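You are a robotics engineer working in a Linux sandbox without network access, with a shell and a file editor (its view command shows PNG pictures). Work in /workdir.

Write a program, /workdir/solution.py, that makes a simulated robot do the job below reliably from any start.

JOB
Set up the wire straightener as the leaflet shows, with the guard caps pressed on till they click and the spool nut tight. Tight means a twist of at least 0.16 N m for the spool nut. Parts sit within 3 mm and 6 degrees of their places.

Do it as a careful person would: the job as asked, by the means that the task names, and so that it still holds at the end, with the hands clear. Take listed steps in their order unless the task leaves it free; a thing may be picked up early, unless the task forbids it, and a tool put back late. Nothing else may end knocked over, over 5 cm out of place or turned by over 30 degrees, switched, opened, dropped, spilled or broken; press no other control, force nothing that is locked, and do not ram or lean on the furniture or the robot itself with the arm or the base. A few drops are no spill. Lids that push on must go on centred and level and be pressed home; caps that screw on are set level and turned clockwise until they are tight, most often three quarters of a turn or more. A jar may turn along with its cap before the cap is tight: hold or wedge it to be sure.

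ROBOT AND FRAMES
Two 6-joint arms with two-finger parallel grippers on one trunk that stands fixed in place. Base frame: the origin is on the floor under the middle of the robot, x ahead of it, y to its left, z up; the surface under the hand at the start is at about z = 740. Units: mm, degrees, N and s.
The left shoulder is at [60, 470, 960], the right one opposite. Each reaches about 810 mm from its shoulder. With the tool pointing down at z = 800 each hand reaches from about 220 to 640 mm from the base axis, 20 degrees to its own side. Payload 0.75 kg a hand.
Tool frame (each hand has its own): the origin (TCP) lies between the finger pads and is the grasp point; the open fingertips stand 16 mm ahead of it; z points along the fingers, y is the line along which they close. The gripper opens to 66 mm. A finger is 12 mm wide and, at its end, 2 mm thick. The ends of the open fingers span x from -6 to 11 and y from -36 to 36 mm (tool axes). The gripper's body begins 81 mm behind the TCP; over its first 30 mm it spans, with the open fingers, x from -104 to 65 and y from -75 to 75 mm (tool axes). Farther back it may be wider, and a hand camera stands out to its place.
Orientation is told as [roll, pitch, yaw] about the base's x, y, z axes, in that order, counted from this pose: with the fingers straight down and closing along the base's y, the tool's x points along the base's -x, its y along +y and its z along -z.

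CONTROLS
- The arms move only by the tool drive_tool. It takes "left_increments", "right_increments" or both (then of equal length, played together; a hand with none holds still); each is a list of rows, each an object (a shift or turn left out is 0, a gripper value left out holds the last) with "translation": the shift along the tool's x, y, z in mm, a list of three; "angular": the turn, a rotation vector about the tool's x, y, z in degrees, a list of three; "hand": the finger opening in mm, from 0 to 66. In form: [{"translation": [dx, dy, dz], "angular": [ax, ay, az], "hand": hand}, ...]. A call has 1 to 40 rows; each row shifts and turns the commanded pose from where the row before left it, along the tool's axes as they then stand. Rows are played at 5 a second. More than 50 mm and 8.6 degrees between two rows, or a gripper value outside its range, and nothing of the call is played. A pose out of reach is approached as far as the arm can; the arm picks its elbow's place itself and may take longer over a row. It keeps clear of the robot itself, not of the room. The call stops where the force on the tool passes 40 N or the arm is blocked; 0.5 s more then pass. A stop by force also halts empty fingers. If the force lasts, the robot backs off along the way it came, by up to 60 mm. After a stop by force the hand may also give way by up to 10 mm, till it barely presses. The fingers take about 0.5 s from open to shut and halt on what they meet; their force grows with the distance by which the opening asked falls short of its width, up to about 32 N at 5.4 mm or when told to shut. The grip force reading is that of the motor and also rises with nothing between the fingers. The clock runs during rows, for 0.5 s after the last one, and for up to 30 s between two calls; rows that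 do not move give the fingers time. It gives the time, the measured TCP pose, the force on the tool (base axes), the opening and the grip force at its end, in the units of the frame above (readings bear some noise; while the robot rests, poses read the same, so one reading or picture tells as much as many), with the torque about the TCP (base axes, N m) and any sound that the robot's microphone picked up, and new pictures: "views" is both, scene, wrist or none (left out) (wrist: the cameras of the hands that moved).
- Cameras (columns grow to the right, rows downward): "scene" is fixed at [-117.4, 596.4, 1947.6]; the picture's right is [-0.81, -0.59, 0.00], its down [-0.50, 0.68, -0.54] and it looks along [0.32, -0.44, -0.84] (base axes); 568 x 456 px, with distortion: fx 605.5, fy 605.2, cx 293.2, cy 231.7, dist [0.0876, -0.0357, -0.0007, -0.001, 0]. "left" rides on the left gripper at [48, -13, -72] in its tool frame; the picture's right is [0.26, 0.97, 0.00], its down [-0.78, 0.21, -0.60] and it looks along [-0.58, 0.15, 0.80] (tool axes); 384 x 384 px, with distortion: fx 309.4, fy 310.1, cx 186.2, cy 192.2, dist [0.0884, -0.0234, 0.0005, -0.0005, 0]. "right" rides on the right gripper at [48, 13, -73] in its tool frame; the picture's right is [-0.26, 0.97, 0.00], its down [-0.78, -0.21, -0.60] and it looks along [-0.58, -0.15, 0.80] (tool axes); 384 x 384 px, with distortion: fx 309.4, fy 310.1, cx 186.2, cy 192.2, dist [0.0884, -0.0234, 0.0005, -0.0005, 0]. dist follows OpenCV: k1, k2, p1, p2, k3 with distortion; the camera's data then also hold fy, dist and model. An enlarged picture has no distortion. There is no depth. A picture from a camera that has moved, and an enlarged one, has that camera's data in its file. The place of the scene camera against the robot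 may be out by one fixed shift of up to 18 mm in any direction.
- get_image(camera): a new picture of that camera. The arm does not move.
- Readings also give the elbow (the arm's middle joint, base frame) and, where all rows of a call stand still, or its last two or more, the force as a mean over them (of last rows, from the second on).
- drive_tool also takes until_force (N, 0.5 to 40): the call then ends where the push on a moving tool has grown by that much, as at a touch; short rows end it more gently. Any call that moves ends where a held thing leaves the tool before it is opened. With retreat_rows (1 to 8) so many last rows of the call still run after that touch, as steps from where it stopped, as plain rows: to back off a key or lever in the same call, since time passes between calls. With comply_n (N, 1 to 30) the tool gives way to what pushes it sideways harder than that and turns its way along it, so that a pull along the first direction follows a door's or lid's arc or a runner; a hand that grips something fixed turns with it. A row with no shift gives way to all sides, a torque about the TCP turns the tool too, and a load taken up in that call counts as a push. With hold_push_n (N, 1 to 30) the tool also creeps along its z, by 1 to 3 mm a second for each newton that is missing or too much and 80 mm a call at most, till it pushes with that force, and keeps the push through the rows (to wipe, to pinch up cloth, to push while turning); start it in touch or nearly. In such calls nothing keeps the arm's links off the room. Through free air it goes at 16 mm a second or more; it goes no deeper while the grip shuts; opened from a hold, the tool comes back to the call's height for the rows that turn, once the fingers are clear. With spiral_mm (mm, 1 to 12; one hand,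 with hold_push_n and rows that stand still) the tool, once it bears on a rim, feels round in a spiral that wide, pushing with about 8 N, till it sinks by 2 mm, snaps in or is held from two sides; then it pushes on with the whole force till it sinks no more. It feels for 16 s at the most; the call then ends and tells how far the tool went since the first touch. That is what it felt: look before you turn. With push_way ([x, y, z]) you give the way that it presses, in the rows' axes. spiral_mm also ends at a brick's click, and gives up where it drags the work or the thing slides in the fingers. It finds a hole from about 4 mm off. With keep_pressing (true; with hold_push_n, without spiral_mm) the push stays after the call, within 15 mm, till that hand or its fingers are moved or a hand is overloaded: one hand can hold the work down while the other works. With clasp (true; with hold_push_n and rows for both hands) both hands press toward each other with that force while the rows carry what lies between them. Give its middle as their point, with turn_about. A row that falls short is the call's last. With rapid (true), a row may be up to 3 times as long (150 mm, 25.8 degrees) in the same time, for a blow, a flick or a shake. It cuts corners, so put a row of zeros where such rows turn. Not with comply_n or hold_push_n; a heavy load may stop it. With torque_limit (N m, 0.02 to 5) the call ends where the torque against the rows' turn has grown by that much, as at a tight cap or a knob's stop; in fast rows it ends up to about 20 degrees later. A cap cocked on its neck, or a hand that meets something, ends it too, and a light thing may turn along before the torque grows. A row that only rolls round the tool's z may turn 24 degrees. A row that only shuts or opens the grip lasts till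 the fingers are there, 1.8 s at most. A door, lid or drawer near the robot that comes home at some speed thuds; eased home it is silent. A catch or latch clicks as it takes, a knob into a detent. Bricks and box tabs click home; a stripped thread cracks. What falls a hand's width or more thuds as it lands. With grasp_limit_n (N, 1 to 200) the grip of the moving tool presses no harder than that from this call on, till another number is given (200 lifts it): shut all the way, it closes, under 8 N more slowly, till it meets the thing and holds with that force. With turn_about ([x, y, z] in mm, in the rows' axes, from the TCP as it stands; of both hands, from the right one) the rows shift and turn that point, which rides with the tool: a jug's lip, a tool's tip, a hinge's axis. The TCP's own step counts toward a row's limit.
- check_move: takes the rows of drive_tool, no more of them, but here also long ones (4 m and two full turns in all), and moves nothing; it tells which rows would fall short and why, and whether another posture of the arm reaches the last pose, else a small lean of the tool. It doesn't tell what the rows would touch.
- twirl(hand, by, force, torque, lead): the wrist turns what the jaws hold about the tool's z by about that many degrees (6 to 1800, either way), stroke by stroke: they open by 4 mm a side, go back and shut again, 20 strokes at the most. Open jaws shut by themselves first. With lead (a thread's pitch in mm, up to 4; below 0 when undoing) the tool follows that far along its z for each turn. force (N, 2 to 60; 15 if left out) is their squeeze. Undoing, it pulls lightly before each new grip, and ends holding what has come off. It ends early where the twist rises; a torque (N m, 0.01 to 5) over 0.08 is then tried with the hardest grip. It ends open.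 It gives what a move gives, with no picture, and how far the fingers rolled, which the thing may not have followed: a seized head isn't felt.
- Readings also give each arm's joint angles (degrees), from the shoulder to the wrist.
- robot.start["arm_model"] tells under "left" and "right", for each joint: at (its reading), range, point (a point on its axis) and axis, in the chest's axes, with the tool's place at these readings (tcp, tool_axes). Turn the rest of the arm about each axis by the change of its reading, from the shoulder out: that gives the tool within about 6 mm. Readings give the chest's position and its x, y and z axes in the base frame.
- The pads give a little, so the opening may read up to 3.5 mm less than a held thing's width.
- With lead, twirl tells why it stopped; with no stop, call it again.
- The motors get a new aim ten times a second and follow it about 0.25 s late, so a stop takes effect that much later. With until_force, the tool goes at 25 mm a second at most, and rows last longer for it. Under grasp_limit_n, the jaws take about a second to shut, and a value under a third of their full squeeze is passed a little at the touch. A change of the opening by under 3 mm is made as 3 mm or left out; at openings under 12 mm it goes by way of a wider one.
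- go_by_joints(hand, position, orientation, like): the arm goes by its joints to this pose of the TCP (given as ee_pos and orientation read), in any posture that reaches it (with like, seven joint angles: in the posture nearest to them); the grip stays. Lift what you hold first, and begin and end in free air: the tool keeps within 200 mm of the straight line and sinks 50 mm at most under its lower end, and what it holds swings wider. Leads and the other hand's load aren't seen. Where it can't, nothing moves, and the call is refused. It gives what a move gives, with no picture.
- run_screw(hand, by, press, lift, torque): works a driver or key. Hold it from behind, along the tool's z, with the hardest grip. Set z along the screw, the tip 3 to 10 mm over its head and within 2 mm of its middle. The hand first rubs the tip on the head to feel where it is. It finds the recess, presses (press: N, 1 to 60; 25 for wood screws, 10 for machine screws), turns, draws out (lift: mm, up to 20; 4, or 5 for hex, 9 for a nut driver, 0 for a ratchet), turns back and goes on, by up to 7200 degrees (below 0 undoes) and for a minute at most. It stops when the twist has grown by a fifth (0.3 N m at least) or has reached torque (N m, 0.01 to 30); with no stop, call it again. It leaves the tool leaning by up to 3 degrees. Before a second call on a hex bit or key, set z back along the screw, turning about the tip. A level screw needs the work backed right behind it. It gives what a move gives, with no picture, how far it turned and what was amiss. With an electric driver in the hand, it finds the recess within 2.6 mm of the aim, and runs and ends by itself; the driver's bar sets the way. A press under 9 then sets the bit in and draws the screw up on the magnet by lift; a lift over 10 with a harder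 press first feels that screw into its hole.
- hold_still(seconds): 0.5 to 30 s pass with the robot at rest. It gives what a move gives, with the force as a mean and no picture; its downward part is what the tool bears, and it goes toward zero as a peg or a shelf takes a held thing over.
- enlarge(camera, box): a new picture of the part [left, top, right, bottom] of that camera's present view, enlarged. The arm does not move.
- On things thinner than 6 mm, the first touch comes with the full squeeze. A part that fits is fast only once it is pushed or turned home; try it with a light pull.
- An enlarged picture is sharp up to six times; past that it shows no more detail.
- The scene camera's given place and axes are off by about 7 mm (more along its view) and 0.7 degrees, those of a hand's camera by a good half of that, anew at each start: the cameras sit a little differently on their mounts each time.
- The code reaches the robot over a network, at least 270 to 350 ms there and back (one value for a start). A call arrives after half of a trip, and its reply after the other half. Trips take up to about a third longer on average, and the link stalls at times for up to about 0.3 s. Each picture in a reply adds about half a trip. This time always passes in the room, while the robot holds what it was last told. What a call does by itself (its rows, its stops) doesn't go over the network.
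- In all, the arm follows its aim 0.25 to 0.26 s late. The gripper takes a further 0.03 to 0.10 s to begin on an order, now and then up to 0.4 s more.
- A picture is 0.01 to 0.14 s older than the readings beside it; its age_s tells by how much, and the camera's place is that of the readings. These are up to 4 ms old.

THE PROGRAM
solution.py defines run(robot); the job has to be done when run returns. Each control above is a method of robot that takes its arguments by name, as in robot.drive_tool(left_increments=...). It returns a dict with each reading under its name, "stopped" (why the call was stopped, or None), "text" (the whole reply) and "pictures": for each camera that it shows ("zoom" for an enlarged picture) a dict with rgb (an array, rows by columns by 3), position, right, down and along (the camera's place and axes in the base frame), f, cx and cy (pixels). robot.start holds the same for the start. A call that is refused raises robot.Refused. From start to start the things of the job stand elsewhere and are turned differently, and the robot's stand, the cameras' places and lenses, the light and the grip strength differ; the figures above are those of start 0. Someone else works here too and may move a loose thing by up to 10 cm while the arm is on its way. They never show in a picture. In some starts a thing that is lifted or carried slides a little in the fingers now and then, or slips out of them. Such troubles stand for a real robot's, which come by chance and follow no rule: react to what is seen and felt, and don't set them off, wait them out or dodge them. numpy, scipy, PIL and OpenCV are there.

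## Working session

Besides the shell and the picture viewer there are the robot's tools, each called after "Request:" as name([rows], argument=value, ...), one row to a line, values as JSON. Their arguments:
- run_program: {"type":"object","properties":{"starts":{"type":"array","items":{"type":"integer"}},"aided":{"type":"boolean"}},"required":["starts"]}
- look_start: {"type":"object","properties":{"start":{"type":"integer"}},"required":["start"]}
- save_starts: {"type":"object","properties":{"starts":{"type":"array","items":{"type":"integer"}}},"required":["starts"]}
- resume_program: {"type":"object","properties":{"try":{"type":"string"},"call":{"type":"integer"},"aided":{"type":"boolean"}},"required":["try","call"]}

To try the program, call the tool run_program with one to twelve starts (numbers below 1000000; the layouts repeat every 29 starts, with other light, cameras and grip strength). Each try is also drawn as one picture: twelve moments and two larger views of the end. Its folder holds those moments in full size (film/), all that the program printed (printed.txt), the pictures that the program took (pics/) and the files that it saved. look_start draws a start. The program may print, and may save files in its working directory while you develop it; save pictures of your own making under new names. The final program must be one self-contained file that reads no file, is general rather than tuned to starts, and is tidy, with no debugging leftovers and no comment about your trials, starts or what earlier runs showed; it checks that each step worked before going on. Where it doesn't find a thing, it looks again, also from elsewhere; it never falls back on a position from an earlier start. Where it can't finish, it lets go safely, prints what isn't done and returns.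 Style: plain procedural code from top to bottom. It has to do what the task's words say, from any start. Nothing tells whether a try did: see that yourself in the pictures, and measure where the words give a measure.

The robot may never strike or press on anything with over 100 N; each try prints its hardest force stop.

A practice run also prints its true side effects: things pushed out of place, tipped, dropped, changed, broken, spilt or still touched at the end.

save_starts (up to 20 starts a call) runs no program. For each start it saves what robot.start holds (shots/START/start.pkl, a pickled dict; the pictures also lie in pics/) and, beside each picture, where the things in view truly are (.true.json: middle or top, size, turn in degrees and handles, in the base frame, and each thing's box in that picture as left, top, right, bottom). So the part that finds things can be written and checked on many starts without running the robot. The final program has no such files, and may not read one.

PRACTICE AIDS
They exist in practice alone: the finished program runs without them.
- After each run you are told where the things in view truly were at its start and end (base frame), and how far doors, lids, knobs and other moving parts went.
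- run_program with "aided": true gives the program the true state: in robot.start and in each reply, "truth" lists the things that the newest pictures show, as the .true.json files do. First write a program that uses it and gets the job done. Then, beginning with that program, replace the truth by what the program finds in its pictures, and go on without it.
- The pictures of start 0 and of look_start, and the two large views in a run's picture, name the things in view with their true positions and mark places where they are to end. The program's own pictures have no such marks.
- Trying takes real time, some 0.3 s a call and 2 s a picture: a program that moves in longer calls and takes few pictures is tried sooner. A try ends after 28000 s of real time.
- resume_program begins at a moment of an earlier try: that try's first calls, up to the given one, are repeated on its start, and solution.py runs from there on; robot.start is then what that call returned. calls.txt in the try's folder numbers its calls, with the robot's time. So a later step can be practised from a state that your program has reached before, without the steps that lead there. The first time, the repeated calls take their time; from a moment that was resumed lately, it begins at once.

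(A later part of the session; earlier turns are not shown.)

```bash
cd /workdir && cat src/x_main.py src/h_act.py
```

```text
# ---------------------------------------------------------------- the job

# the leaflet's steps: each part and its seat in the base's frame
STEPS = ([("guide", shift(x, y, 0)) for x, y in SLOTS]
         + [("brass roller", shift(x, y, 21.8)) for x, y in BACK_PINS]
         + [("nylon roller", shift(x, y, 21.8)) for x, y in FRONT_PINS]
         + [("guard", shift(32, 0, 35.2))]
         + [("cap", shift(x, y, 46.2)) for x, y in POSTS]
         + [("ring", shift(*SPINDLE, 5)), ("spool", shift(*SPINDLE, 27)), ("nut", shift(*SPINDLE, 52))])


def assemble(robot, steps):
    """Does the steps in order and strikes each off the list once it is done. Tells whether the nut ended tight."""
    wake(robot)
    if not learn_arms() or not survey():
        print("The base or the boards with the parts were not found.")
        return False
    draw_base_near()
    # The farther slot comes first: the nearer one may be needed to pass its guide from hand to hand.
    shoulder = carry(inv(SCENE["base"]), ARMS["left"]["shoulder"])
    steps[:2] = sorted(steps[:2], key=lambda step: -np.linalg.norm(step[1][:3, 3] - shoulder))
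    while steps:
        trace("=====", steps[0][0], steps[0][1][:3, 3])
        part = install(*steps[0])
        if part is None:
            trace("FAILED")
            return False
        del steps[0]
    return tighten(part)


def withdraw():
    """Sets down what a hand still holds and takes both hands out of the way."""
    if SCENE["load"]:
        put_aside(*SCENE["load"])
    for arm in ARMS.values():
        park(arm)


def run(robot):
    steps, tight = list(STEPS), False
    try:
        tight = assemble(robot, steps)
    except (robot.Refused, ValueError, cv2.error) as trouble:
        print("The work had to stop:", trouble)
    try:
        withdraw()
    except (robot.Refused, ValueError, cv2.error) as trouble:
        print("The hands could not be withdrawn:", trouble)
    undone = [kind + " not fitted" for kind, _ in steps] + ["spool nut not tight"] * (not tight)
    trace("END", undone)
    print("Not done: " + ", ".join(undone) + "." if undone else "The wire straightener is set up.")


# ---------------------------------------------------------------- taking, carrying and placing

# A part that is this far down the spindle slides the rest of the way by itself.
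THREADED = 25
# where a part is tried, along and across the base, if it doesn't go in where its seat was seen
SPOTS = ((0, 0), (0, 1.8), (0, -1.8), (1.6, 0), (-1.6, 0), (1.4, 2.6), (-1.4, 2.6), (-1.4, -2.6), (1.4, -2.6))


def off(arm, goal):
    """Where the fingers are, counted from a goal."""
    return tool_pose(arm)[:3, 3] - goal[:3, 3]


def close_up(arm, part):
    return snap(arm, middle(part), SIZES[part["kind"]][0] * 1.2 + 14)


def examine(arm, part):
    """Reads a loose part's pose from close by. Tells whether it is still about where it was."""
    kind, pic = part["kind"], close_up(arm, part)
    found = read_part(kind, pic, [part["pose"]] + (guesses(kind, {"place": middle(part)}) if kind in LATHES else []))
    trace("examine", pic["id"], kind, "%.2f" % found["worth"], np.round(middle(found) - middle(part), 1), round(slant(found["pose"]) / DEG), "gap %.1f" % floor_gap(kind, found["pose"]))
    if found["worth"] > LIKELY - 0.12:
        part.update(found)
    return found["worth"] > LIKELY - 0.12


def draw_guard_near(guard):
    """Slides a guard that lies at the edge of reach toward the robot, with both fingertips behind its far edge."""
    arm, on_rails = ARMS["right"], floor_gap("guard", guard["pose"]) > 5
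    pull = min(40, carry(inv(SCENE["boards"][1]), middle(guard))[0] - 52) if on_rails else 40
    if pull < 10 or np.linalg.norm((middle(guard) - arm["shoulder"])[:2]) < 590:
        return
    travel(take_turn(arm), within_reach(arm, aim(arm, middle(guard), 0, 45 * DEG, 180)), 66)
    if not examine(arm, guard):
        return
    across = unit(guard["pose"][:3, 1] * np.sign(guard["pose"][0, 1]) * (1, 1, 0))
    behind = middle(guard) + 47 * across - (3 + 3 * on_rails) * UP
    hook = shift(*behind) @ hand_pose(heading(across), 36 * DEG) @ shift(-7.7, 0, -TIP)
    if reachable(arm, hook) and travel(arm, raised(hook, 25), 36):
        straight(arm, hook, pace=6, free=False)
        settle(arm, hook, (3, 2.5), 2)
        trace("hook", np.round(off(arm, hook), 1), arm["force"], "q2", round(arm["q"][2] / DEG))
        hook = shift(*-(pull + 9) * across) @ hook
        straight(arm, hook, pace=4, free=False)
        trace("pulled", pull, np.round(off(arm, hook), 1), arm["force"])
        guard["pose"] = shift(*-(pull - off(arm, hook) @ across) * across) @ guard["pose"]
        straight(arm, raised(tool_pose(arm), 30), pace=8, free=False)


def approach(part, seat, failures):
    """Brings a hand over a part and plans its carry from what is seen there. Gives the plan, or None."""
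    doubt = SCENE["dice"].random(2 * len(holds(part["kind"])[0])) * min(failures, 3)
    for look in range(4):
        move = plan(part, seat, doubt)
        if move is None:
            trace("NO PLAN")
            return None
        arm, over = take_turn(move["arm"]), raised(part["pose"] @ move["grip"], 36 if part["kind"] == "spool" else 28)
        step = gap(tool_pose(arm), over)
        if look and np.linalg.norm(step[:3]) < 16 and np.linalg.norm(step[3:]) < 20 * DEG:
            break
        travel(arm, over, 66)
        if look < 3 and not examine(arm, part):
            return None
    trace("plan", arm["hand"], "tilt %.0f > %.0f" % tuple(180 - slant(p) / DEG for p in (over, move["pose"] @ move["put"])), "lift", move["lift"], "seat" if move["seat"] is not None else np.round(move["pose"][:3, 3]))
    return move


def take(arm, part, move):
    """Closes the fingers on a part and lifts it, noting its pose in the tool's frame. Tells whether it is held."""
    grip, opening = part["pose"] @ move["grip"], move["width"] + 2 * FINGER_GAP
    tips = carry(grip, finger_corners(opening, 1, TIP))[:, 2].min()
    clear = raised(grip, np.clip(carry(part["pose"], part_points(part["kind"]))[:, 2].max() + 4 - tips, 4, 24))
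    straight(arm, clear, opening=opening)
    settle(arm, clear, (1.5, 3), 3)
    if np.linalg.norm(off(arm, clear)) > 7:
        let_go(arm, opening)
        return False
    straight(arm, grip, pace=6, free=False)
    settle(arm, grip, (1.5, 1.3), 2)
    trace("take", np.round(off(arm, grip), 1), end=" ")
    move["held"] = inv(tool_pose(arm)) @ part["pose"]
    move["held"][1, 3] = inv(move["grip"])[1, 3]
    set_fingers(arm, 0, 2)
    SCENE["load"] = arm, part, move
    trace("width %.1f" % (arm["width"] - move["width"]))
    if not holding(arm, move):
        let_go(arm, opening)
        return False
    straight(arm, raised(grip, 30), pace=8, free=False)
    return holding(arm, move)


def holding(arm, move):
    return -3.8 < arm["width"] - move["width"] < 1.5


def let_go(arm, opening, rise=28):
    set_fingers(arm, opening, 2)
    SCENE["load"] = None
    straight(arm, raised(tool_pose(arm), rise), pace=8, free=False)


def see_held(arm, part, move):
    """Looks where the held part is in the fingers, as it may have slid. Tells whether it was seen there."""
    tool, model = tool_pose(arm), part_model(part["kind"])
    part["pose"] = tool @ move["held"]
    pic = close_up(arm, part)
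    found = fit([(pic, model)], part["pose"], [1, 1, 1, 0.03, 0.03, 0.03], pic["f"] / 80)
    for twist in (0, -10, 10, -25, 25) if found["score"] < 0.68 else ():
        swung = tool @ shift(PAD, 0, 10) @ spin(1, twist * DEG) @ shift(-PAD, 0, -10) @ move["held"]
        other = fit([(pic, model)], seek(pic, model, swung, pic["f"] / 12), [3, 3, 3, 0.1, 0.1, 0.1], 12)
        turned = np.linalg.norm(gap(part["pose"], other["pose"])[3:])
        found = other if other["score"] > found["score"] + 0.03 + turned / 4 else found
    trace("held", pic["id"], "%.2f" % found["score"], np.round((inv(tool) @ found["pose"] - move["held"])[:3, 3], 1), np.round(move["held"][:3, :3] @ gap(part["pose"], found["pose"])[3:] / DEG, 1))
    if found["score"] > 0.5:
        part["pose"], move["held"] = found["pose"], inv(tool) @ found["pose"]
    return found["score"] > 0.5


def move_base(pose):
    """Notes a new pose of the base, and of all that is on it."""
    SCENE["base"] = pose
    for part in SCENE["parts"]:
        if part["seat"] is not None:
            part["pose"] = pose @ part["seat"]


def check_base(arm, carried=None):
    """Fits the base anew from where the hand is. Tells whether nothing in the picture speaks against its noted pose."""
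    pic, base, spread = snap(arm), SCENE["base"], [2, 2, 1, 0.005, 0.005, 0.015]
    if carried:
        cover(pic, carry(carried["pose"], part_points(carried["kind"])), 3)
    found = fit([(pic, base_edges)], base, spread, 8, levelled(base))
    if found["score"] < 0.7:
        other = fit([(pic, base_edges)], seek(pic, base_edges, base, 24), spread, 4, levelled(base))
        found = other if other["score"] > found["score"] + 0.1 else found
    if found["score"] < 0.62:
        other = see_base(pic)
        found = other if other["score"] > 0.66 and other["count"] > 80 else found
    trace("base", pic["id"], "%.2f %.0f" % (found["score"], found["count"]), np.round(gap(SCENE["base"], found["pose"]) / np.r_[1, 1, 1, DEG, DEG, DEG], 1))
    clear = found["score"] > 0.58 and found["count"] > 45 or found["score"] > 0.74 and found["count"] > 12
    if clear and abs(found["pose"][2, 3] - PLATE) < 4.5:
        move_base(found["pose"])
    return found["score"] > 0.5 or found["count"] <= 40 * found["score"]


def locate_base(arm):
    """Makes sure where the base is, with an empty hand and from higher up."""
    look_at(arm, SCENE["base"][:3, 3], 30, 320)
    found = None if check_base(arm) else find_base(arm)
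    if found:
        move_base(levelled(found["pose"]))


def feel_in(arm, goal, entry, lift, patience):
    """Lowers a held part over its peg or into its slot, circling where it sticks. Tells whether it got down.
    It gives up after as many rounds as its patience, unless the part has begun to go in."""
    ready = raised(goal, entry + 3)
    straight(arm, ready, pace=6)
    settle(arm, ready, (0.9, 1.5), 3)
    trace("ready", np.round(off(arm, ready), 1))
    lead = np.zeros(3)
    for rounds, radius in enumerate((0, 0, 0.8, 1.5, 2.2, 1.2, 3), 1):
        angles = np.linspace(0, 2 * np.pi, 12 if radius else 3)
        lead[2] = min(off(arm, goal)[2], entry) - 0.5
        poses = frame(pos=lead + radius * np.c_[np.cos(angles), np.sin(angles), 0 * angles]) @ goal
        reply = follow(arm, tool_angles(arm, poses), free=False, push=np.minimum(np.arange(len(poses)) * 1.5, 3))
        trace("feel", radius, np.round(off(arm, raised(goal, entry)), 1), arm["force"])
        height, before = off(arm, goal)[2], entry + 1
        while lift + 1.5 < height < before - 4 and not reply["stopped"]:
            lower = max(lift, height - 8 - 2 * max(0, entry - 6 - height))
            reply = straight(arm, raised(goal, lower), pace=5, free=False)
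            height, before = off(arm, goal)[2], height
            trace("down", np.round(off(arm, raised(goal, lift)), 1), arm["force"])
        if height < max(lift + 2, entry - THREADED) or reply["stopped"] or rounds >= patience and height > entry - 1.2:
            break
        lead[:2] = np.clip(lead[:2] - 0.7 * (off(arm, goal)[:2] - (radius, 0)) / (1 + radius / 2), -3.5, 3.5)
    return height < entry - THREADED or height < lift + 2 and np.linalg.norm(off(arm, goal)[:2]) < 4


def work_down(arm, goal, entry, lift):
    """Feels for the way in at the goal, then at spots round it. Tells whether the held part got down."""
    for k, spot in enumerate(SPOTS):
        if feel_in(arm, shift(*SCENE["base"][:3, :2] @ spot) @ goal, entry, lift, 3 if k else 4):
            return True
        if off(arm, goal)[2] < entry - 4 or arm["width"] < 3:
            break
        straight(arm, raised(tool_pose(arm), entry + 3 - off(arm, goal)[2]), pace=6, free=False)
    return False


def press_home(arm):
    """Pushes a held cap down on its post, harder and harder, until it is heard to snap on. Tells whether it was."""
    SCENE["sounds"], last, start = [], False, tool_pose(arm)
    for push in (8, 12, 16, 20, 25):
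        goal = raised(start, off(arm, start)[2] - 2.5)
        reply = follow(arm, tool_angles(arm, np.array([goal] * 3)), free=False, push=push - np.array([4, 1, 1]))
        miss = off(arm, start)
        trace("press", push, np.round(miss, 1), arm["force"], reply.get("heard"))
        if last or reply["stopped"] or np.linalg.norm(miss[:2]) > 4.5 or miss[2] < -10:
            break
        last = snapped()
    follow(arm, [arm["q"]], free=False, push=4)
    return snapped()


def snapped():
    """Whether the last sound was that of a cap going on, not coming off."""
    return SCENE["sounds"][-1:] in (["snap"], ["click"])


def put_on(arm, part, move, sure):
    """Carries a held part to its seat and lets it go there. Tells whether it went on.
    Unless the base's place is sure, the part is not lowered where the picture speaks against that place."""
    kind, seat = part["kind"], move["seat"]
    entry, turned = ENTRY[kind][0], seat @ move["put"] @ inv(move["grip"])
    tries = 0
    for _ in range(5):
        goal = SCENE["base"] @ turned @ inv(move["held"])
        if tries == 2 or not workable(arm, part, raised(goal, move["lift"])):
            return False
        if not travel(arm, raised(goal, entry + 15)) or not holding(arm, move) or not see_held(arm, part, move):
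            return False
        if not check_base(arm, part) and not sure:
            return False
        goal = SCENE["base"] @ turned @ inv(move["held"])
        moved = np.linalg.norm(off(arm, raised(goal, entry + 15))) > 10
        if moved or not workable(arm, part, raised(goal, move["lift"])):
            continue
        if work_down(arm, goal, entry, move["lift"]) and (kind != "cap" or press_home(arm)):
            let_go(arm, move["width"] + 2 * FINGER_GAP)
            part.update(seat=seat, pose=SCENE["base"] @ seat)
            return True
        straight(arm, raised(tool_pose(arm), entry + 15 - off(arm, goal)[2]), pace=6, free=False)
        tries += 1
    return False


def workable(arm, part, pose):
    """Whether the hand can go to a pose that differs a little from the planned one."""
    q = tool_angles(arm, pose)
    in_range = (q > JOINT_LOW - 5 * DEG).all() and (q < JOINT_HIGH + 2 * DEG).all()
    return in_range and headroom(pose[None], arm["width"], obstacles(part))[0] > -2.5


def set_down(arm, part, move, poses):
    """Carries a held part to the first of these poses on the table that the hand gets to, and lets it go there."""
    for pose in poses:
        goal = pose @ inv(move["held"])
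        if travel(arm, raised(goal, 20)) or not holding(arm, move):
            break
        avoid(pose[:3, 3])
    if holding(arm, move):
        see_held(arm, part, move)
        above = floor_gap(part["kind"], goal @ move["held"])
        goal = raised(goal, -above * (above < 8))
        straight(arm, raised(goal, 5), pace=6)
        straight(arm, raised(goal, -1.5), pace=3, free=False)
        trace("set down", np.round(off(arm, goal), 1))
    part["pose"] = tool_pose(arm) @ move["held"]
    let_go(arm, move["width"] + 2 * FINGER_GAP)


def put_aside(arm, part, move):
    """Sets a held part down on the handiest free spot, the way up that it would have on its seat."""
    kind = part["kind"]
    options = [inv(move["held"])[None], np.array([move["width"]]), np.zeros(1)]
    rots = spin(2, heading(move["pose"][:, 0]) + np.array([0, -45, 45]) * DEG)
    poses = [resting(kind, rot, spot) for spot in free_spots(part) for rot in rots]
    costs, turns = np.hstack([grip_costs(arm, part, pose, 30, options) for pose in poses])
    best = np.argmin(costs)
    trace("put aside", costs[best])
    handy = [poses[best] @ symmetries(kind)[int(turns[best])]] if np.isfinite(costs[best]) else []
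    set_down(arm, part, move, handy + [move["from"]])


def height_on_seat(arm, part, heights):
    """Looks how far above its seat a part is, starting from these heights; None where it is not on its peg."""
    set_fingers(arm, 66)
    seated, spread = SCENE["base"] @ part["seat"], [0.7, 0.7, 3, 0.03, 0.03, 0.02]
    pic, model = close_up(arm, dict(part, pose=seated @ shift(0, 0, np.mean(heights)))), part_model(part["kind"])
    fits = [fit([(pic, model)], raised(seated, height), spread, pic["f"] / 50) for height in heights]
    found = max(fits, key=lambda one: one["score"])
    step = gap(seated, found["pose"])
    trace("placed", pic["id"], "%.2f" % found["score"], np.round(step / np.r_[1, 1, 1, DEG, DEG, DEG], 1))
    part["pose"] = found["pose"] if found["score"] > 0.5 else part["pose"]
    return step[2] if found["score"] > 0.5 and np.linalg.norm(step[:2]) < 4 else None


def in_place(arm, part):
    """Checks that a part that was let go sits on its seat, from elsewhere too. The nut need only be on its thread."""
    if part["kind"] == "cap":
        return snapped()
    set_fingers(arm, 66)
    for again in (False, True):
        if again:
            look_at(arm, carry(SCENE["base"], part["seat"][:3, 3]), 45, 190)
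        check_base(arm)
        height = height_on_seat(arm, part, (5, 10) if part["kind"] == "nut" else (0, 5, 10))
        if height is not None and height < (13 if part["kind"] == "nut" else 2.8):
            return True
    return False


def install(kind, seat):
    """Brings a part of this kind onto a seat, by way of the table if need be. Gives the part, or None."""
    last = SCENE["boards"][kind in ("guard", "brass roller", "nylon roller")][:3, 3]
    part, failures = None, 0
    for _ in range(12):
        if not any(part is known for known in SCENE["parts"]):
            part = search(kind, last)
        if part is None or failures > 6:
            return None
        if kind == "guard":
            draw_guard_near(part)
        last, move = middle(part), approach(part, seat, failures)
        if move is None:
            lose(part, last)
            failures += 1
            continue
        arm, move["from"] = move["arm"], grounded(part)
        if not take(arm, part, move):
            failures += 1
        elif move["seat"] is None:
            set_down(arm, part, move, [move["pose"] @ move["put"] @ inv(move["grip"]), move["from"]])
        elif not put_on(arm, part, move, failures > 0 or kind == "guard"):
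            failures += 1
            if arm["width"] > 3:
                put_aside(arm, part, move)
            else:
                last, SCENE["load"] = tool_pose(arm)[:3, 3], None
                lose(part, last)
            locate_base(arm)
        elif not in_place(arm, part):
            failures += 1
            part["seat"] = None
        elif np.allclose(move["seat"], seat):
            return part
    return None


# ---------------------------------------------------------------- the nut

# the thread's pitch, and the twist in N m at which a stroke ends, with a margin over the 0.16 N m asked for
PITCH, TIGHT = 1.25, 0.22


def stroke_poses(arm, nut):
    """The longest clockwise stroke with little tilt: its worth, and the tool's poses counted from the nut's middle."""
    best, most = None, 0
    yaws = outward(arm, middle(nut)) + np.arange(120, -121, -6) * DEG
    for tilt in range(0, 49, 4):
        poses = shift(0, 0, 3) @ hand_pose(yaws, tilt * DEG) @ shift(-PAD, 0, 4.5 - TIP)
        seated = shift(*carry(SCENE["base"], nut["seat"][:3, 3])) @ poses
        roomy = headroom(seated, 39, obstacles(nut)) > 0.5
        good = roomy & reachable(arm, seated) & reachable(arm, raised(seated, 25))
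        for first, last in np.flatnonzero(np.diff(np.r_[0, good, 0])).reshape(-1, 2):
            worth = (last - first - 6) / (1 + (tilt / 25) ** 2)
            if worth > most:
                best, most = poses[first:last], worth
    return most, best


def nut_height(arm, nut, pose, height):
    """Looks how far the nut has yet to go down. Where it isn't seen, the base is located anew for a second look."""
    for again in (False, True):
        if again:
            locate_base(arm)
        travel(arm, shift(*middle(nut)) @ raised(pose, 24), 66)
        check_base(arm)
        seen = height_on_seat(arm, nut, (height - 1.5, height + 1.5))
        if seen is not None:
            return seen
    nut["pose"] = raised(SCENE["base"] @ nut["seat"], height)
    return height


def tighten(nut):
    """Turns the nut down in strokes until it sits on the spool and has twice held out against the full twist."""
    choices = [stroke_poses(arm, nut) for arm in ARMS.values()]
    arm, (worth, poses) = max(zip(ARMS.values(), choices), key=lambda choice: choice[1][0])
    if worth == 0:
        return False
    take_turn(arm)
    sweep = 6 * (len(poses) - 1)
    trace("strokes", arm["hand"], sweep, "tilt", round(180 - slant(poses[0]) / DEG))
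    height, stops, misses = 10, 0, 0
    for _ in range(20):
        height = nut_height(arm, nut, poses[len(poses) // 2], height)
        if stops > 1 and height < 4.5 or misses > 2:
            break
        centre = middle(nut)
        travel(arm, shift(*centre) @ raised(poses[0], 18), 39)
        for stroke in range(int(np.ceil(np.clip(height / PITCH / 2, 1.3, 2) * 360 / sweep))):
            path = shift(*centre) @ poses
            if stroke:
                follow(arm, tool_angles(arm, path[::-1]), free=False)
            else:
                straight(arm, path[0], pace=6, free=False)
            settle(arm, path[0], (1.5, 1.5), 2)
            end = turn_nut(arm, path)
            strayed = np.linalg.norm(off(arm, path[-1])[:2]) > 4
            set_fingers(arm, 39, 2)
            stops, misses = (stops + 1) * (end == "tight"), (misses + 1) * (end == "lost")
            if end != "free" or strayed:
                break
            sunk = 0.85 * PITCH * sweep / 360 * (height > 1)
            height, centre = height - sunk, centre - sunk * UP
        straight(arm, raised(tool_pose(arm), 22), pace=8, free=False)
    return stops > 1 and height < 4.5


def turn_nut(arm, path):
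    """One stroke. Tells how it ended: the nut ran "free", was "tight", or the hold on it was "lost"."""
    set_fingers(arm, 0, 2)
    if not -4 < arm["width"] - SIZES["nut"][3] < 1.5:
        trace("NUT MISSED", arm["width"])
        return "lost"
    reply = follow(arm, tool_angles(arm, path[1:]), free=False, push=1, torque_limit=TIGHT)
    trace("stroke", arm["width"], np.round(off(arm, path[-1]), 1), reply.get("heard"))
    return "free" if not reply["stopped"] else "tight" if "torque" in reply["stopped"] else "lost"
```

Request:
run_program(starts=[319,332,327,330,336,312,317,310,315,348,361,324])

```text
start 319: the program ran to its end; ended at 962 s after 478 calls; force stops 0; side effects: none; picture: runs/034_start319/film.png
truly, at the start (base frame, mm): straightener base middle [332.0, -13.0, 779.0], turned 93.0 degrees; brake ring middle [337.0, 426.0, 752.0], turned 108.0 degrees; wire spool middle [445.0, 263.0, 766.0], turned -169.0 degrees; brass roller middle [367.0, -300.0, 758.0], turned -170.0 degrees; nylon roller middle [303.0, -308.0, 758.0], turned -138.0 degrees; brass roller middle [351.0, -347.0, 758.0], turned -76.0 degrees; nylon roller middle [416.0, -367.0, 758.0], turned 15.0 degrees; brass roller middle [319.0, -375.0, 758.0], turned -148.0 degrees; roller guard middle [472.0, -329.0, 764.0], turned -77.0 degrees; wire guide middle [305.0, 282.0, 773.0], turned -92.0 degrees; wire guide middle [303.0, 217.0, 773.0], turned -92.0 degrees; spool nut middle [499.0, 374.0, 757.0], turned -167.0 degrees; guard cap middle [528.0, 255.0, 748.0], turned 25.0 degrees; guard cap middle [278.0, 188.0, 757.0], turned -75.0 degrees; roller board middle [394.0, -347.0, 750.0], turned -77.0 degrees; spool board middle [381.0, 299.0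, 751.0], turned -92.0 degrees
truly, at the end (base frame, mm): straightener base middle [332.0, -13.0, 779.0], turned 93.0 degrees; wire spool middle [338.0, -138.0, 786.0], turned -100.0 degrees; roller guard middle [330.0, 19.0, 794.0], turned -87.0 degrees; wire guide middle [335.0, -85.0, 769.0], turned -87.0 degrees; wire guide middle [325.0, 129.0, 769.0], turned -87.0 degrees; spool nut middle [338.0, -138.0, 812.0], turned -74.0 degrees; guard cap middle [345.0, 92.0, 806.0], turned -62.0 degrees; guard cap middle [316.0, -54.0, 806.0], turned -161.0 degrees; spool board middle [380.0, 300.0, 751.0], turned -92.0 degrees; roller board middle [394.0, -347.0, 750.0], turned -77.0 degrees
The wire straightener is set up.

start 332: the program ran to its end; ended at 1055 s after 535 calls; force stops 0; side effects: none; picture: runs/034_start332/film.png
truly, at the start (base frame, mm): straightener base middle [495.0, 7.0, 779.0], turned -87.0 degrees; brake ring middle [481.0, 387.0, 754.0], turned -148.0 degrees; wire spool middle [587.0, 385.0, 766.0], turned -71.0 degrees; brass roller middle [458.0, -318.0, 758.0], turned -79.0 degrees; nylon roller middle [402.0, -233.0, 758.0], turned -145.0 degrees; brass roller middle [481.0, -195.0, 749.0], turned -40.0 degrees; nylon roller middle [469.0, -390.0, 758.0], turned -100.0 degrees; brass roller middle [629.0, -185.0, 749.0], turned -121.0 degrees; roller guard middle [556.0, -353.0, 764.0], turned -96.0 degrees; wire guide middle [427.0, 296.0, 773.0], turned -91.0 degrees; wire guide middle [426.0, 231.0, 773.0], turned -91.0 degrees; spool nut middle [361.0, 417.0, 748.0], turned -140.0 degrees; guard cap middle [466.0, 286.0, 757.0], turned 168.0 degrees; guard cap middle [396.0, 302.0, 757.0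], turned -90.0 degrees; roller board middle [477.0, -344.0, 750.0], turned -96.0 degrees; spool board middle [503.0, 314.0, 751.0], turned -91.0 degrees
truly, at the end (base frame, mm): straightener base middle [494.0, 7.0, 779.0], turned -87.0 degrees; brake ring middle [488.0, 132.0, 764.0], turned 175.0 degrees; wire spool middle [487.0, 132.0, 786.0], turned -157.0 degrees; nylon roller middle [487.0, -47.0, 781.0], turned -172.0 degrees; nylon roller middle [485.0, -3.0, 781.0], turned 77.0 degrees; roller guard middle [496.0, -25.0, 794.0], turned 94.0 degrees; wire guide middle [503.0, -136.0, 769.0], turned -87.0 degrees; wire guide middle [490.0, 79.0, 769.0], turned -86.0 degrees; spool nut middle [487.0, 132.0, 812.0], turned 176.0 degrees; guard cap middle [510.0, 48.0, 806.0], turned 126.0 degrees; guard cap middle [483.0, -98.0, 806.0], turned 111.0 degrees; roller board middle [477.0, -344.0, 750.0], turned -96.0 degrees; spool board middle [503.0, 314.0, 751.0], turned -91.0 degrees
The wire straightener is set up.

start 327: the program ran to its end; ended at 1096 s after 513 calls; force stops 0; side effects: none; picture: runs/034_start327/film.png
truly, at the start (base frame, mm): straightener base middle [398.0, -4.0, 779.0], turned -73.0 degrees; brake ring middle [520.0, 271.0, 752.0], turned -21.0 degrees; wire spool middle [307.0, 428.0, 766.0], turned 117.0 degrees; brass roller middle [333.0, -182.0, 750.0], turned -180.0 degrees; nylon roller middle [375.0, -399.0, 758.0], turned -45.0 degrees; brass roller middle [379.0, -255.0, 758.0], turned 113.0 degrees; nylon roller middle [322.0, -452.0, 753.0], turned -147.0 degrees; brass roller middle [349.0, -354.0, 758.0], turned 111.0 degrees; roller guard middle [475.0, -320.0, 764.0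], turned -90.0 degrees; wire guide middle [320.0, 225.0, 773.0], turned -90.0 degrees; spool nut middle [428.0, 320.0, 757.0], turned -74.0 degrees; guard cap middle [425.0, 162.0, 748.0], turned 114.0 degrees; guard cap middle [428.0, 445.0, 748.0], turned -88.0 degrees; spool board middle [395.0, 310.0, 751.0], turned -90.0 degrees; roller board middle [395.0, -320.0, 750.0], turned -90.0 degrees; straightener leaflet middle [701.0, -86.0, 873.0], turned -74.0 degrees
truly, at the end (base frame, mm): straightener base middle [397.0, -4.0, 779.0], turned -72.0 degrees; brake ring middle [358.0, 115.0, 764.0], turned -43.0 degrees; wire spool middle [358.0, 115.0, 786.0], turned 58.0 degrees; nylon roller middle [389.0, -17.0, 781.0], turned 51.0 degrees; roller guard middle [406.0, -34.0, 794.0], turned -72.0 degrees; wire guide middle [375.0, 64.0, 769.0], turned -72.0 degrees; spool nut middle [358.0, 115.0, 812.0], turned -96.0 degrees; guard cap middle [401.0, 40.0, 806.0], turned -18.0 degrees; guard cap middle [411.0, -109.0, 806.0], turned -40.0 degrees; spool board middle [395.0, 310.0, 751.0], turned -90.0 degrees; roller board middle [395.0, -320.0, 750.0], turned -90.0 degrees
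The wire straightener is set up.

start 330: the program ran to its end; ended at 1082 s after 561 calls; force stops 1, the hardest at 41 N; side effects: none; picture: runs/034_start330/film.png
truly, at the start (base frame, mm): straightener base middle [402.0, -59.0, 779.0], turned -102.0 degrees; brake ring middle [528.0, 135.0, 752.0], turned 133.0 degrees; wire spool middle [524.0, 274.0, 766.0], turned 82.0 degrees; brass roller middle [378.0, -328.0, 758.0], turned 44.0 degrees; nylon roller middle [314.0, -461.0, 758.0], turned -154.0 degrees; brass roller middle [420.0, -286.0, 758.0], turned 63.0 degrees; nylon roller middle [337.0, -382.0, 758.0], turned -167.0 degrees; brass roller middle [381.0, -468.0, 758.0], turned -13.0 degrees; roller guard middle [504.0, -372.0, 764.0], turned -87.0 degrees; wire guide middle [370.0, 240.0, 773.0], turned -90.0 degrees; wire guide middle [370.0, 175.0, 773.0], turned -90.0 degrees; spool nut middle [451.0, 306.0, 757.0], turned -15.0 degrees; guard cap middle [400.0, 394.0, 748.0], turned -167.0 degrees; guard cap middle [293.0, 205.0, 748.0], turned -117.0 degrees; spool board middle [445.0, 260.0, 751.0], turned -90.0 degrees
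truly, at the end (base frame, mm): straightener base middle [401.0, -58.0, 779.0], turned -102.0 degrees; brake ring middle [427.0, 64.0, 764.0], turned 160.0 degrees; wire spool middle [427.0, 64.0, 786.0], turned 51.0 degrees; roller guard middle [394.0, -89.0, 794.0], turned -102.0 degrees; wire guide middle [416.0, 12.0, 769.0], turned -102.0 degrees; wire guide middle [372.0, -198.0, 769.0], turned -102.0 degrees; spool nut middle [426.0, 64.0, 812.0], turned -46.0 degrees; guard cap middle [362.0, -156.0, 806.0], turned -161.0 degrees; guard cap middle [427.0, -23.0, 806.0], turned -103.0 degrees; roller board middle [424.0, -376.0, 750.0], turned -87.0 degrees; spool board middle [444.0, 261.0, 751.0], turned -90.0 degrees
The wire straightener is set up.

start 336: the program ran to its end; ended at 414 s after 199 calls; force stops 5, the hardest at 40 N; side effects: none; picture: runs/034_start336/film.png
truly, at the start (base frame, mm): straightener base middle [550.0, -26.0, 779.0], turned 11.0 degrees; brake ring middle [709.0, 429.0, 752.0], turned 123.0 degrees; wire spool middle [580.0, 259.0, 766.0], turned 20.0 degrees; brass roller middle [534.0, -213.0, 758.0], turned -59.0 degrees; nylon roller middle [674.0, -201.0, 758.0], turned -3.0 degrees; brass roller middle [597.0, -176.0, 750.0], turned 9.0 degrees; nylon roller middle [460.0, -439.0, 749.0], turned -158.0 degrees; brass roller middle [503.0, -402.0, 758.0], turned 89.0 degrees; roller guard middle [675.0, -320.0, 764.0], turned -90.0 degrees; wire guide middle [515.0, 289.0, 773.0], turned -87.0 degrees; wire guide middle [519.0, 225.0, 773.0], turned -87.0 degrees; spool nut middle [492.0, 178.0, 751.0], turned 168.0 degrees; guard cap middle [477.0, 459.0, 748.0], turned -153.0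 degrees; guard cap middle [601.0, 464.0, 748.0], turned 15.0 degrees; spool board middle [589.0, 313.0, 751.0], turned -87.0 degrees
truly, at the end (base frame, mm): straightener base middle [533.0, -72.0, 779.0], turned 35.0 degrees; brake ring middle [709.0, 429.0, 752.0], turned 123.0 degrees; wire spool middle [580.0, 259.0, 766.0], turned 20.0 degrees; brass roller middle [534.0, -213.0, 758.0], turned -59.0 degrees; nylon roller middle [674.0, -201.0, 758.0], turned -3.0 degrees; brass roller middle [597.0, -176.0, 750.0], turned 9.0 degrees; nylon roller middle [460.0, -439.0, 749.0], turned -158.0 degrees; brass roller middle [503.0, -402.0, 758.0], turned 89.0 degrees; roller guard middle [675.0, -320.0, 764.0], turned -90.0 degrees; wire guide middle [515.0, 289.0, 773.0], turned -87.0 degrees; wire guide middle [519.0, 225.0, 773.0], turned -87.0 degrees; spool nut middle [492.0, 178.0, 751.0], turned 168.0 degrees; guard cap middle [477.0, 459.0, 748.0], turned -153.0 degrees; guard cap middle [601.0, 464.0, 748.0], turned 15.0 degrees; spool board middle [589.0, 313.0, 751.0], turned -87.0 degrees; roller board middle [595.0, -320.0, 750.0], turned -90.0 degrees
Not done: guide not fitted, guide not fitted, brass roller not fitted, brass roller not fitted, brass roller not fitted, nylon roller not fitted, nylon roller not fitted, guard not fitted, cap not fitted, cap not fitted, ring not fitted, spool not fitted, nut not fitted, spool nut not tight.

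start 312: the program ran to its end; ended at 1079 s after 520 calls; force stops 0; side effects: none; picture: runs/034_start312/film.png
truly, at the start (base frame, mm): straightener base middle [365.0, 1.0, 779.0], turned -82.0 degrees; brake ring middle [366.0, 405.0, 754.0], turned 40.0 degrees; wire spool middle [457.0, 429.0, 766.0], turned 32.0 degrees; brass roller middle [397.0, -273.0, 758.0], turned 2.0 degrees; nylon roller middle [306.0, -323.0, 758.0], turned 170.0 degrees; brass roller middle [400.0, -346.0, 758.0], turned 77.0 degrees; nylon roller middle [314.0, -431.0, 758.0], turned 86.0 degrees; brass roller middle [280.0, -389.0, 758.0], turned 99.0 degrees; roller guard middle [475.0, -320.0, 764.0], turned -90.0 degrees; wire guide middle [323.0, 285.0, 773.0], turned -84.0 degrees; wire guide middle [330.0, 221.0, 773.0], turned -84.0 degrees; spool nut middle [293.0, 339.0, 757.0], turned -118.0 degrees; guard cap middle [303.0, 454.0, 748.0], turned -16.0 degrees; guard cap middle [290.0, 384.0, 757.0], turned -87.0 degrees; spool board middle [395.0, 313.0, 751.0], turned -84.0 degrees; roller board middle [395.0, -320.0, 750.0], turned -90.0 degrees
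truly, at the end (base frame, mm): straightener base middle [363.0, 1.0, 779.0], turned -81.0 degrees; wire spool middle [345.0, 125.0, 786.0], turned -14.0 degrees; roller guard middle [368.0, -30.0, 794.0], turned -81.0 degrees; wire guide middle [384.0, -140.0, 769.0], turned 99.0 degrees; wire guide middle [353.0, 72.0, 769.0], turned -81.0 degrees; spool nut middle [345.0, 125.0, 812.0], turned -112.0 degrees; guard cap middle [361.0, -104.0, 806.0], turned -146.0 degrees; guard cap middle [375.0, 44.0, 806.0], turned -121.0 degrees; spool board middle [394.0, 314.0, 751.0], turned -84.0 degrees; roller board middle [395.0, -320.0, 750.0], turned -90.0 degrees
The wire straightener is set up.

start 317: the program ran to its end; ended at 1114 s after 558 calls; force stops 0; side effects: none; picture: runs/034_start317/film.png
truly, at the start (base frame, mm): straightener base middle [477.0, 19.0, 779.0], turned -164.0 degrees; brake ring middle [378.0, 367.0, 754.0], turned 123.0 degrees; wire spool middle [584.0, 402.0, 766.0], turned 34.0 degrees; brass roller middle [482.0, -284.0, 758.0], turned 174.0 degrees; nylon roller middle [597.0, -187.0, 749.0], turned 88.0 degrees; brass roller middle [475.0, -320.0, 758.0], turned -90.0 degrees; nylon roller middle [468.0, -453.0, 749.0], turned 153.0 degrees; brass roller middle [425.0, -385.0, 758.0], turned -81.0 degrees; roller guard middle [575.0, -320.0, 764.0], turned -90.0 degrees; wire guide middle [420.0, 290.0, 773.0], turned -90.0 degrees; wire guide middle [420.0, 225.0, 773.0], turned -90.0 degrees; spool nut middle [583.0, 280.0, 757.0], turned 50.0 degrees; guard cap middle [503.0, 461.0, 748.0], turned 122.0 degrees; guard cap middle [542.0, 181.0, 748.0], turned -87.0 degrees; spool board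 middle [495.0, 310.0, 751.0], turned -90.0 degrees; roller board middle [495.0, -320.0, 750.0], turned -90.0 degrees
truly, at the end (base frame, mm): straightener base middle [464.0, 47.0, 779.0], turned -152.0 degrees; brake ring middle [574.0, 105.0, 764.0], turned -73.0 degrees; wire spool middle [574.0, 105.0, 786.0], turned 26.0 degrees; roller guard middle [435.0, 31.0, 794.0], turned -152.0 degrees; wire guide middle [528.0, 80.0, 769.0], turned -152.0 degrees; wire guide middle [338.0, -20.0, 769.0], turned -152.0 degrees; spool nut middle [575.0, 105.0, 812.0], turned 37.0 degrees; guard cap middle [508.0, 50.0, 806.0], turned 21.0 degrees; guard cap middle [364.0, 14.0, 806.0], turned -57.0 degrees; spool board middle [495.0, 310.0, 751.0], turned -90.0 degrees; roller board middle [495.0, -320.0, 750.0], turned -90.0 degrees
The wire straightener is set up.

start 310: the program ran to its end; ended at 1194 s after 592 calls; force stops 0; side effects: none; picture: runs/034_start310/film.png
truly, at the start (base frame, mm): straightener base middle [486.0, -12.0, 779.0], turned -78.0 degrees; brake ring middle [489.0, 431.0, 754.0], turned 138.0 degrees; wire spool middle [367.0, 420.0, 763.0], turned 46.0 degrees; brass roller middle [427.0, -225.0, 758.0], turned -77.0 degrees; nylon roller middle [399.0, -452.0, 749.0], turned 92.0 degrees; brass roller middle [493.0, -208.0, 758.0], turned 3.0 degrees; nylon roller middle [364.0, -297.0, 753.0], turned 21.0 degrees; brass roller middle [379.0, -212.0, 758.0], turned -118.0 degrees; roller guard middle [575.0, -320.0, 764.0], turned -90.0 degrees; wire guide middle [417.0, 294.0, 773.0], turned -94.0 degrees; wire guide middle [412.0, 229.0, 773.0], turned -94.0 degrees; spool nut middle [513.0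, 270.0, 757.0], turned 72.0 degrees; guard cap middle [597.0, 386.0, 757.0], turned -123.0 degrees; guard cap middle [542.0, 439.0, 749.0], turned 11.0 degrees; roller board middle [495.0, -320.0, 750.0], turned -90.0 degrees; spool board middle [493.0, 309.0, 751.0], turned -94.0 degrees
truly, at the end (base frame, mm): straightener base middle [484.0, -12.0, 779.0], turned -77.0 degrees; wire spool middle [456.0, 110.0, 786.0], turned 32.0 degrees; roller guard middle [491.0, -43.0, 794.0], turned 103.0 degrees; wire guide middle [516.0, -151.0, 769.0], turned -77.0 degrees; wire guide middle [468.0, 59.0, 769.0], turned -77.0 degrees; spool nut middle [456.0, 110.0, 812.0], turned 70.0 degrees; guard cap middle [490.0, -117.0, 806.0], turned 149.0 degrees; roller board middle [495.0, -320.0, 750.0], turned -90.0 degrees; spool board middle [491.0, 309.0, 751.0], turned -95.0 degrees
The wire straightener is set up.

start 315: the program ran to its end; ended at 1143 s after 558 calls; force stops 0; side effects: none; picture: runs/034_start315/film.png
truly, at the start (base frame, mm): straightener base middle [477.0, 36.0, 779.0], turned -169.0 degrees; brake ring middle [444.0, 442.0, 751.0], turned 91.0 degrees; wire spool middle [599.0, 365.0, 766.0], turned 150.0 degrees; brass roller middle [459.0, -292.0, 758.0], turned -19.0 degrees; nylon roller middle [485.0, -394.0, 758.0], turned 84.0 degrees; brass roller middle [468.0, -191.0, 749.0], turned 59.0 degrees; nylon roller middle [349.0, -352.0, 750.0], turned 82.0 degrees; brass roller middle [570.0, -220.0, 758.0], turned -176.0 degrees; roller guard middle [569.0, -331.0, 764.0], turned -89.0 degrees; wire guide middle [420.0, 290.0, 773.0], turned -90.0 degrees; wire guide middle [420.0, 225.0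, 773.0], turned -90.0 degrees; spool nut middle [493.0, 294.0, 757.0], turned 30.0 degrees; guard cap middle [403.0, 181.0, 749.0], turned 2.0 degrees; guard cap middle [580.0, 177.0, 748.0], turned -44.0 degrees; spool board middle [495.0, 310.0, 751.0], turned -90.0 degrees; roller board middle [489.0, -332.0, 750.0], turned -89.0 degrees
truly, at the end (base frame, mm): straightener base middle [463.0, 64.0, 779.0], turned -156.0 degrees; brake ring middle [577.0, 114.0, 764.0], turned -45.0 degrees; wire spool middle [578.0, 114.0, 786.0], turned 141.0 degrees; roller guard middle [434.0, 51.0, 794.0], turned 24.0 degrees; wire guide middle [529.0, 93.0, 769.0], turned -156.0 degrees; wire guide middle [333.0, 5.0, 769.0], turned -156.0 degrees; spool nut middle [577.0, 115.0, 812.0], turned 24.0 degrees; guard cap middle [361.0, 38.0, 806.0], turned -31.0 degrees; guard cap middle [507.0, 64.0, 806.0], turned -9.0 degrees; roller board middle [489.0, -332.0, 750.0], turned -89.0 degrees; spool board middle [494.0, 310.0, 751.0], turned -90.0 degrees
The wire straightener is set up.

start 348: the program ran to its end; ended at 911 s after 459 calls; force stops 0; side effects: none; picture: runs/034_start348/film.png
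truly, at the start (base frame, mm): straightener base middle [332.0, -13.0, 779.0], turned 93.0 degrees; wire spool middle [445.0, 263.0, 766.0], turned -169.0 degrees; brass roller middle [367.0, -300.0, 758.0], turned -170.0 degrees; nylon roller middle [303.0, -308.0, 758.0], turned -138.0 degrees; brass roller middle [351.0, -347.0, 758.0], turned -76.0 degrees; nylon roller middle [416.0, -367.0, 758.0], turned 15.0 degrees; brass roller middle [319.0, -375.0, 758.0], turned -148.0 degrees; roller guard middle [472.0, -329.0, 764.0], turned -77.0 degrees; wire guide middle [305.0, 282.0, 773.0], turned -92.0 degrees; wire guide middle [303.0, 217.0, 773.0], turned -92.0 degrees; guard cap middle [528.0, 255.0, 748.0], turned 25.0 degrees; guard cap middle [278.0, 188.0, 757.0], turned -75.0 degrees; spool board middle [381.0, 299.0, 751.0], turned -92.0 degrees; roller board middle [394.0, -347.0, 750.0], turned -77.0 degrees; straightener leaflet middle [721.0, -17.0, 873.0], turned -78.0 degrees
truly, at the end (base frame, mm): straightener base middle [332.0, -13.0, 779.0], turned 93.0 degrees; wire spool middle [338.0, -138.0, 786.0], turned -99.0 degrees; roller guard middle [330.0, 19.0, 794.0], turned -87.0 degrees; wire guide middle [336.0, -85.0, 769.0], turned -87.0 degrees; wire guide middle [325.0, 130.0, 769.0], turned -87.0 degrees; spool nut middle [338.0, -138.0, 812.0], turned -69.0 degrees; guard cap middle [316.0, -54.0, 806.0], turned -45.0 degrees; guard cap middle [345.0, 92.0, 806.0], turned 18.0 degrees; spool board middle [379.0, 301.0, 751.0], turned -93.0 degrees; roller board middle [394.0, -347.0, 750.0], turned -77.0 degrees
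The wire straightener is set up.

start 361: the program ran to its end; ended at 975 s after 486 calls; force stops 0; side effects: none; picture: runs/034_start361/film.png
truly, at the start (base frame, mm): straightener base middle [495.0, 7.0, 779.0], turned -87.0 degrees; brake ring middle [481.0, 387.0, 754.0], turned -148.0 degrees; wire spool middle [587.0, 385.0, 766.0], turned -71.0 degrees; brass roller middle [458.0, -318.0, 758.0], turned -79.0 degrees; nylon roller middle [402.0, -233.0, 758.0], turned -145.0 degrees; brass roller middle [481.0, -195.0, 749.0], turned -40.0 degrees; nylon roller middle [469.0, -390.0, 758.0], turned -100.0 degrees; brass roller middle [629.0, -185.0, 749.0], turned -121.0 degrees; roller guard middle [556.0, -353.0, 764.0], turned -96.0 degrees; wire guide middle [427.0, 296.0, 773.0], turned -91.0 degrees; wire guide middle [426.0, 231.0, 773.0], turned -91.0 degrees; spool nut middle [361.0, 417.0, 748.0], turned -140.0 degrees; guard cap middle [466.0, 286.0, 757.0], turned 168.0 degrees; guard cap middle [396.0, 302.0, 757.0], turned -90.0 degrees; roller board middle [477.0, -344.0, 750.0], turned -96.0 degrees; spool board middle [503.0, 314.0, 751.0], turned -91.0 degrees
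truly, at the end (base frame, mm): straightener base middle [495.0, 7.0, 779.0], turned -87.0 degrees; brake ring middle [487.0, 132.0, 764.0], turned -151.0 degrees; wire spool middle [488.0, 132.0, 786.0], turned -159.0 degrees; nylon roller middle [487.0, -48.0, 781.0], turned -172.0 degrees; nylon roller middle [485.0, -4.0, 781.0], turned 77.0 degrees; roller guard middle [496.0, -26.0, 794.0], turned 93.0 degrees; wire guide middle [503.0, -135.0, 769.0], turned -87.0 degrees; wire guide middle [491.0, 79.0, 769.0], turned -87.0 degrees; spool nut middle [487.0, 132.0, 812.0], turned -151.0 degrees; guard cap middle [510.0, 48.0, 806.0], turned 133.0 degrees; guard cap middle [483.0, -98.0, 806.0], turned -175.0 degrees; roller board middle [477.0, -344.0, 750.0], turned -96.0 degrees; spool board middle [503.0, 314.0, 751.0], turned -91.0 degrees
The wire straightener is set up.

start 324: the program ran to its end; ended at 1258 s after 677 calls; force stops 0; side effects: none; picture: runs/034_start324/film.png
truly, at the start (base frame, mm): straightener base middle [490.0, -28.0, 779.0], turned 148.0 degrees; brake ring middle [587.0, 375.0, 753.0], turned -125.0 degrees; wire spool middle [447.0, 326.0, 766.0], turned 113.0 degrees; brass roller middle [497.0, -184.0, 749.0], turned 178.0 degrees; nylon roller middle [477.0, -421.0, 758.0], turned -50.0 degrees; brass roller middle [452.0, -187.0, 753.0], turned 107.0 degrees; nylon roller middle [510.0, -225.0, 758.0], turned 108.0 degrees; brass roller middle [382.0, -187.0, 749.0], turned -131.0 degrees; roller guard middle [575.0, -320.0, 764.0], turned -90.0 degrees; wire guide middle [384.0, 284.0, 773.0], turned -93.0 degrees; wire guide middle [380.0, 219.0, 773.0], turned -93.0 degrees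; spool nut middle [381.0, 344.0, 757.0], turned -85.0 degrees; guard cap middle [531.0, 196.0, 757.0], turned -26.0 degrees; guard cap middle [425.0, 255.0, 757.0], turned -57.0 degrees; spool board middle [460.0, 301.0, 751.0], turned -93.0 degrees; roller board middle [495.0, -320.0, 750.0], turned -90.0 degrees
truly, at the end (base frame, mm): straightener base middle [472.0, -52.0, 779.0], turned 137.0 degrees; brake ring middle [564.0, -138.0, 764.0], turned -168.0 degrees; wire spool middle [563.0, -138.0, 786.0], turned 73.0 degrees; roller guard middle [449.0, -31.0, 794.0], turned -44.0 degrees; wire guide middle [524.0, -102.0, 769.0], turned -44.0 degrees; wire guide middle [369.0, 46.0, 769.0], turned -43.0 degrees; spool nut middle [563.0, -138.0, 812.0], turned -128.0 degrees; guard cap middle [409.0, 32.0, 806.0], turned -60.0 degrees; guard cap middle [489.0, -93.0, 806.0], turned -101.0 degrees; spool board middle [459.0, 301.0, 751.0], turned -93.0 degrees; roller board middle [495.0, -320.0, 750.0], turned -90.0 degrees
The wire straightener is set up.
```

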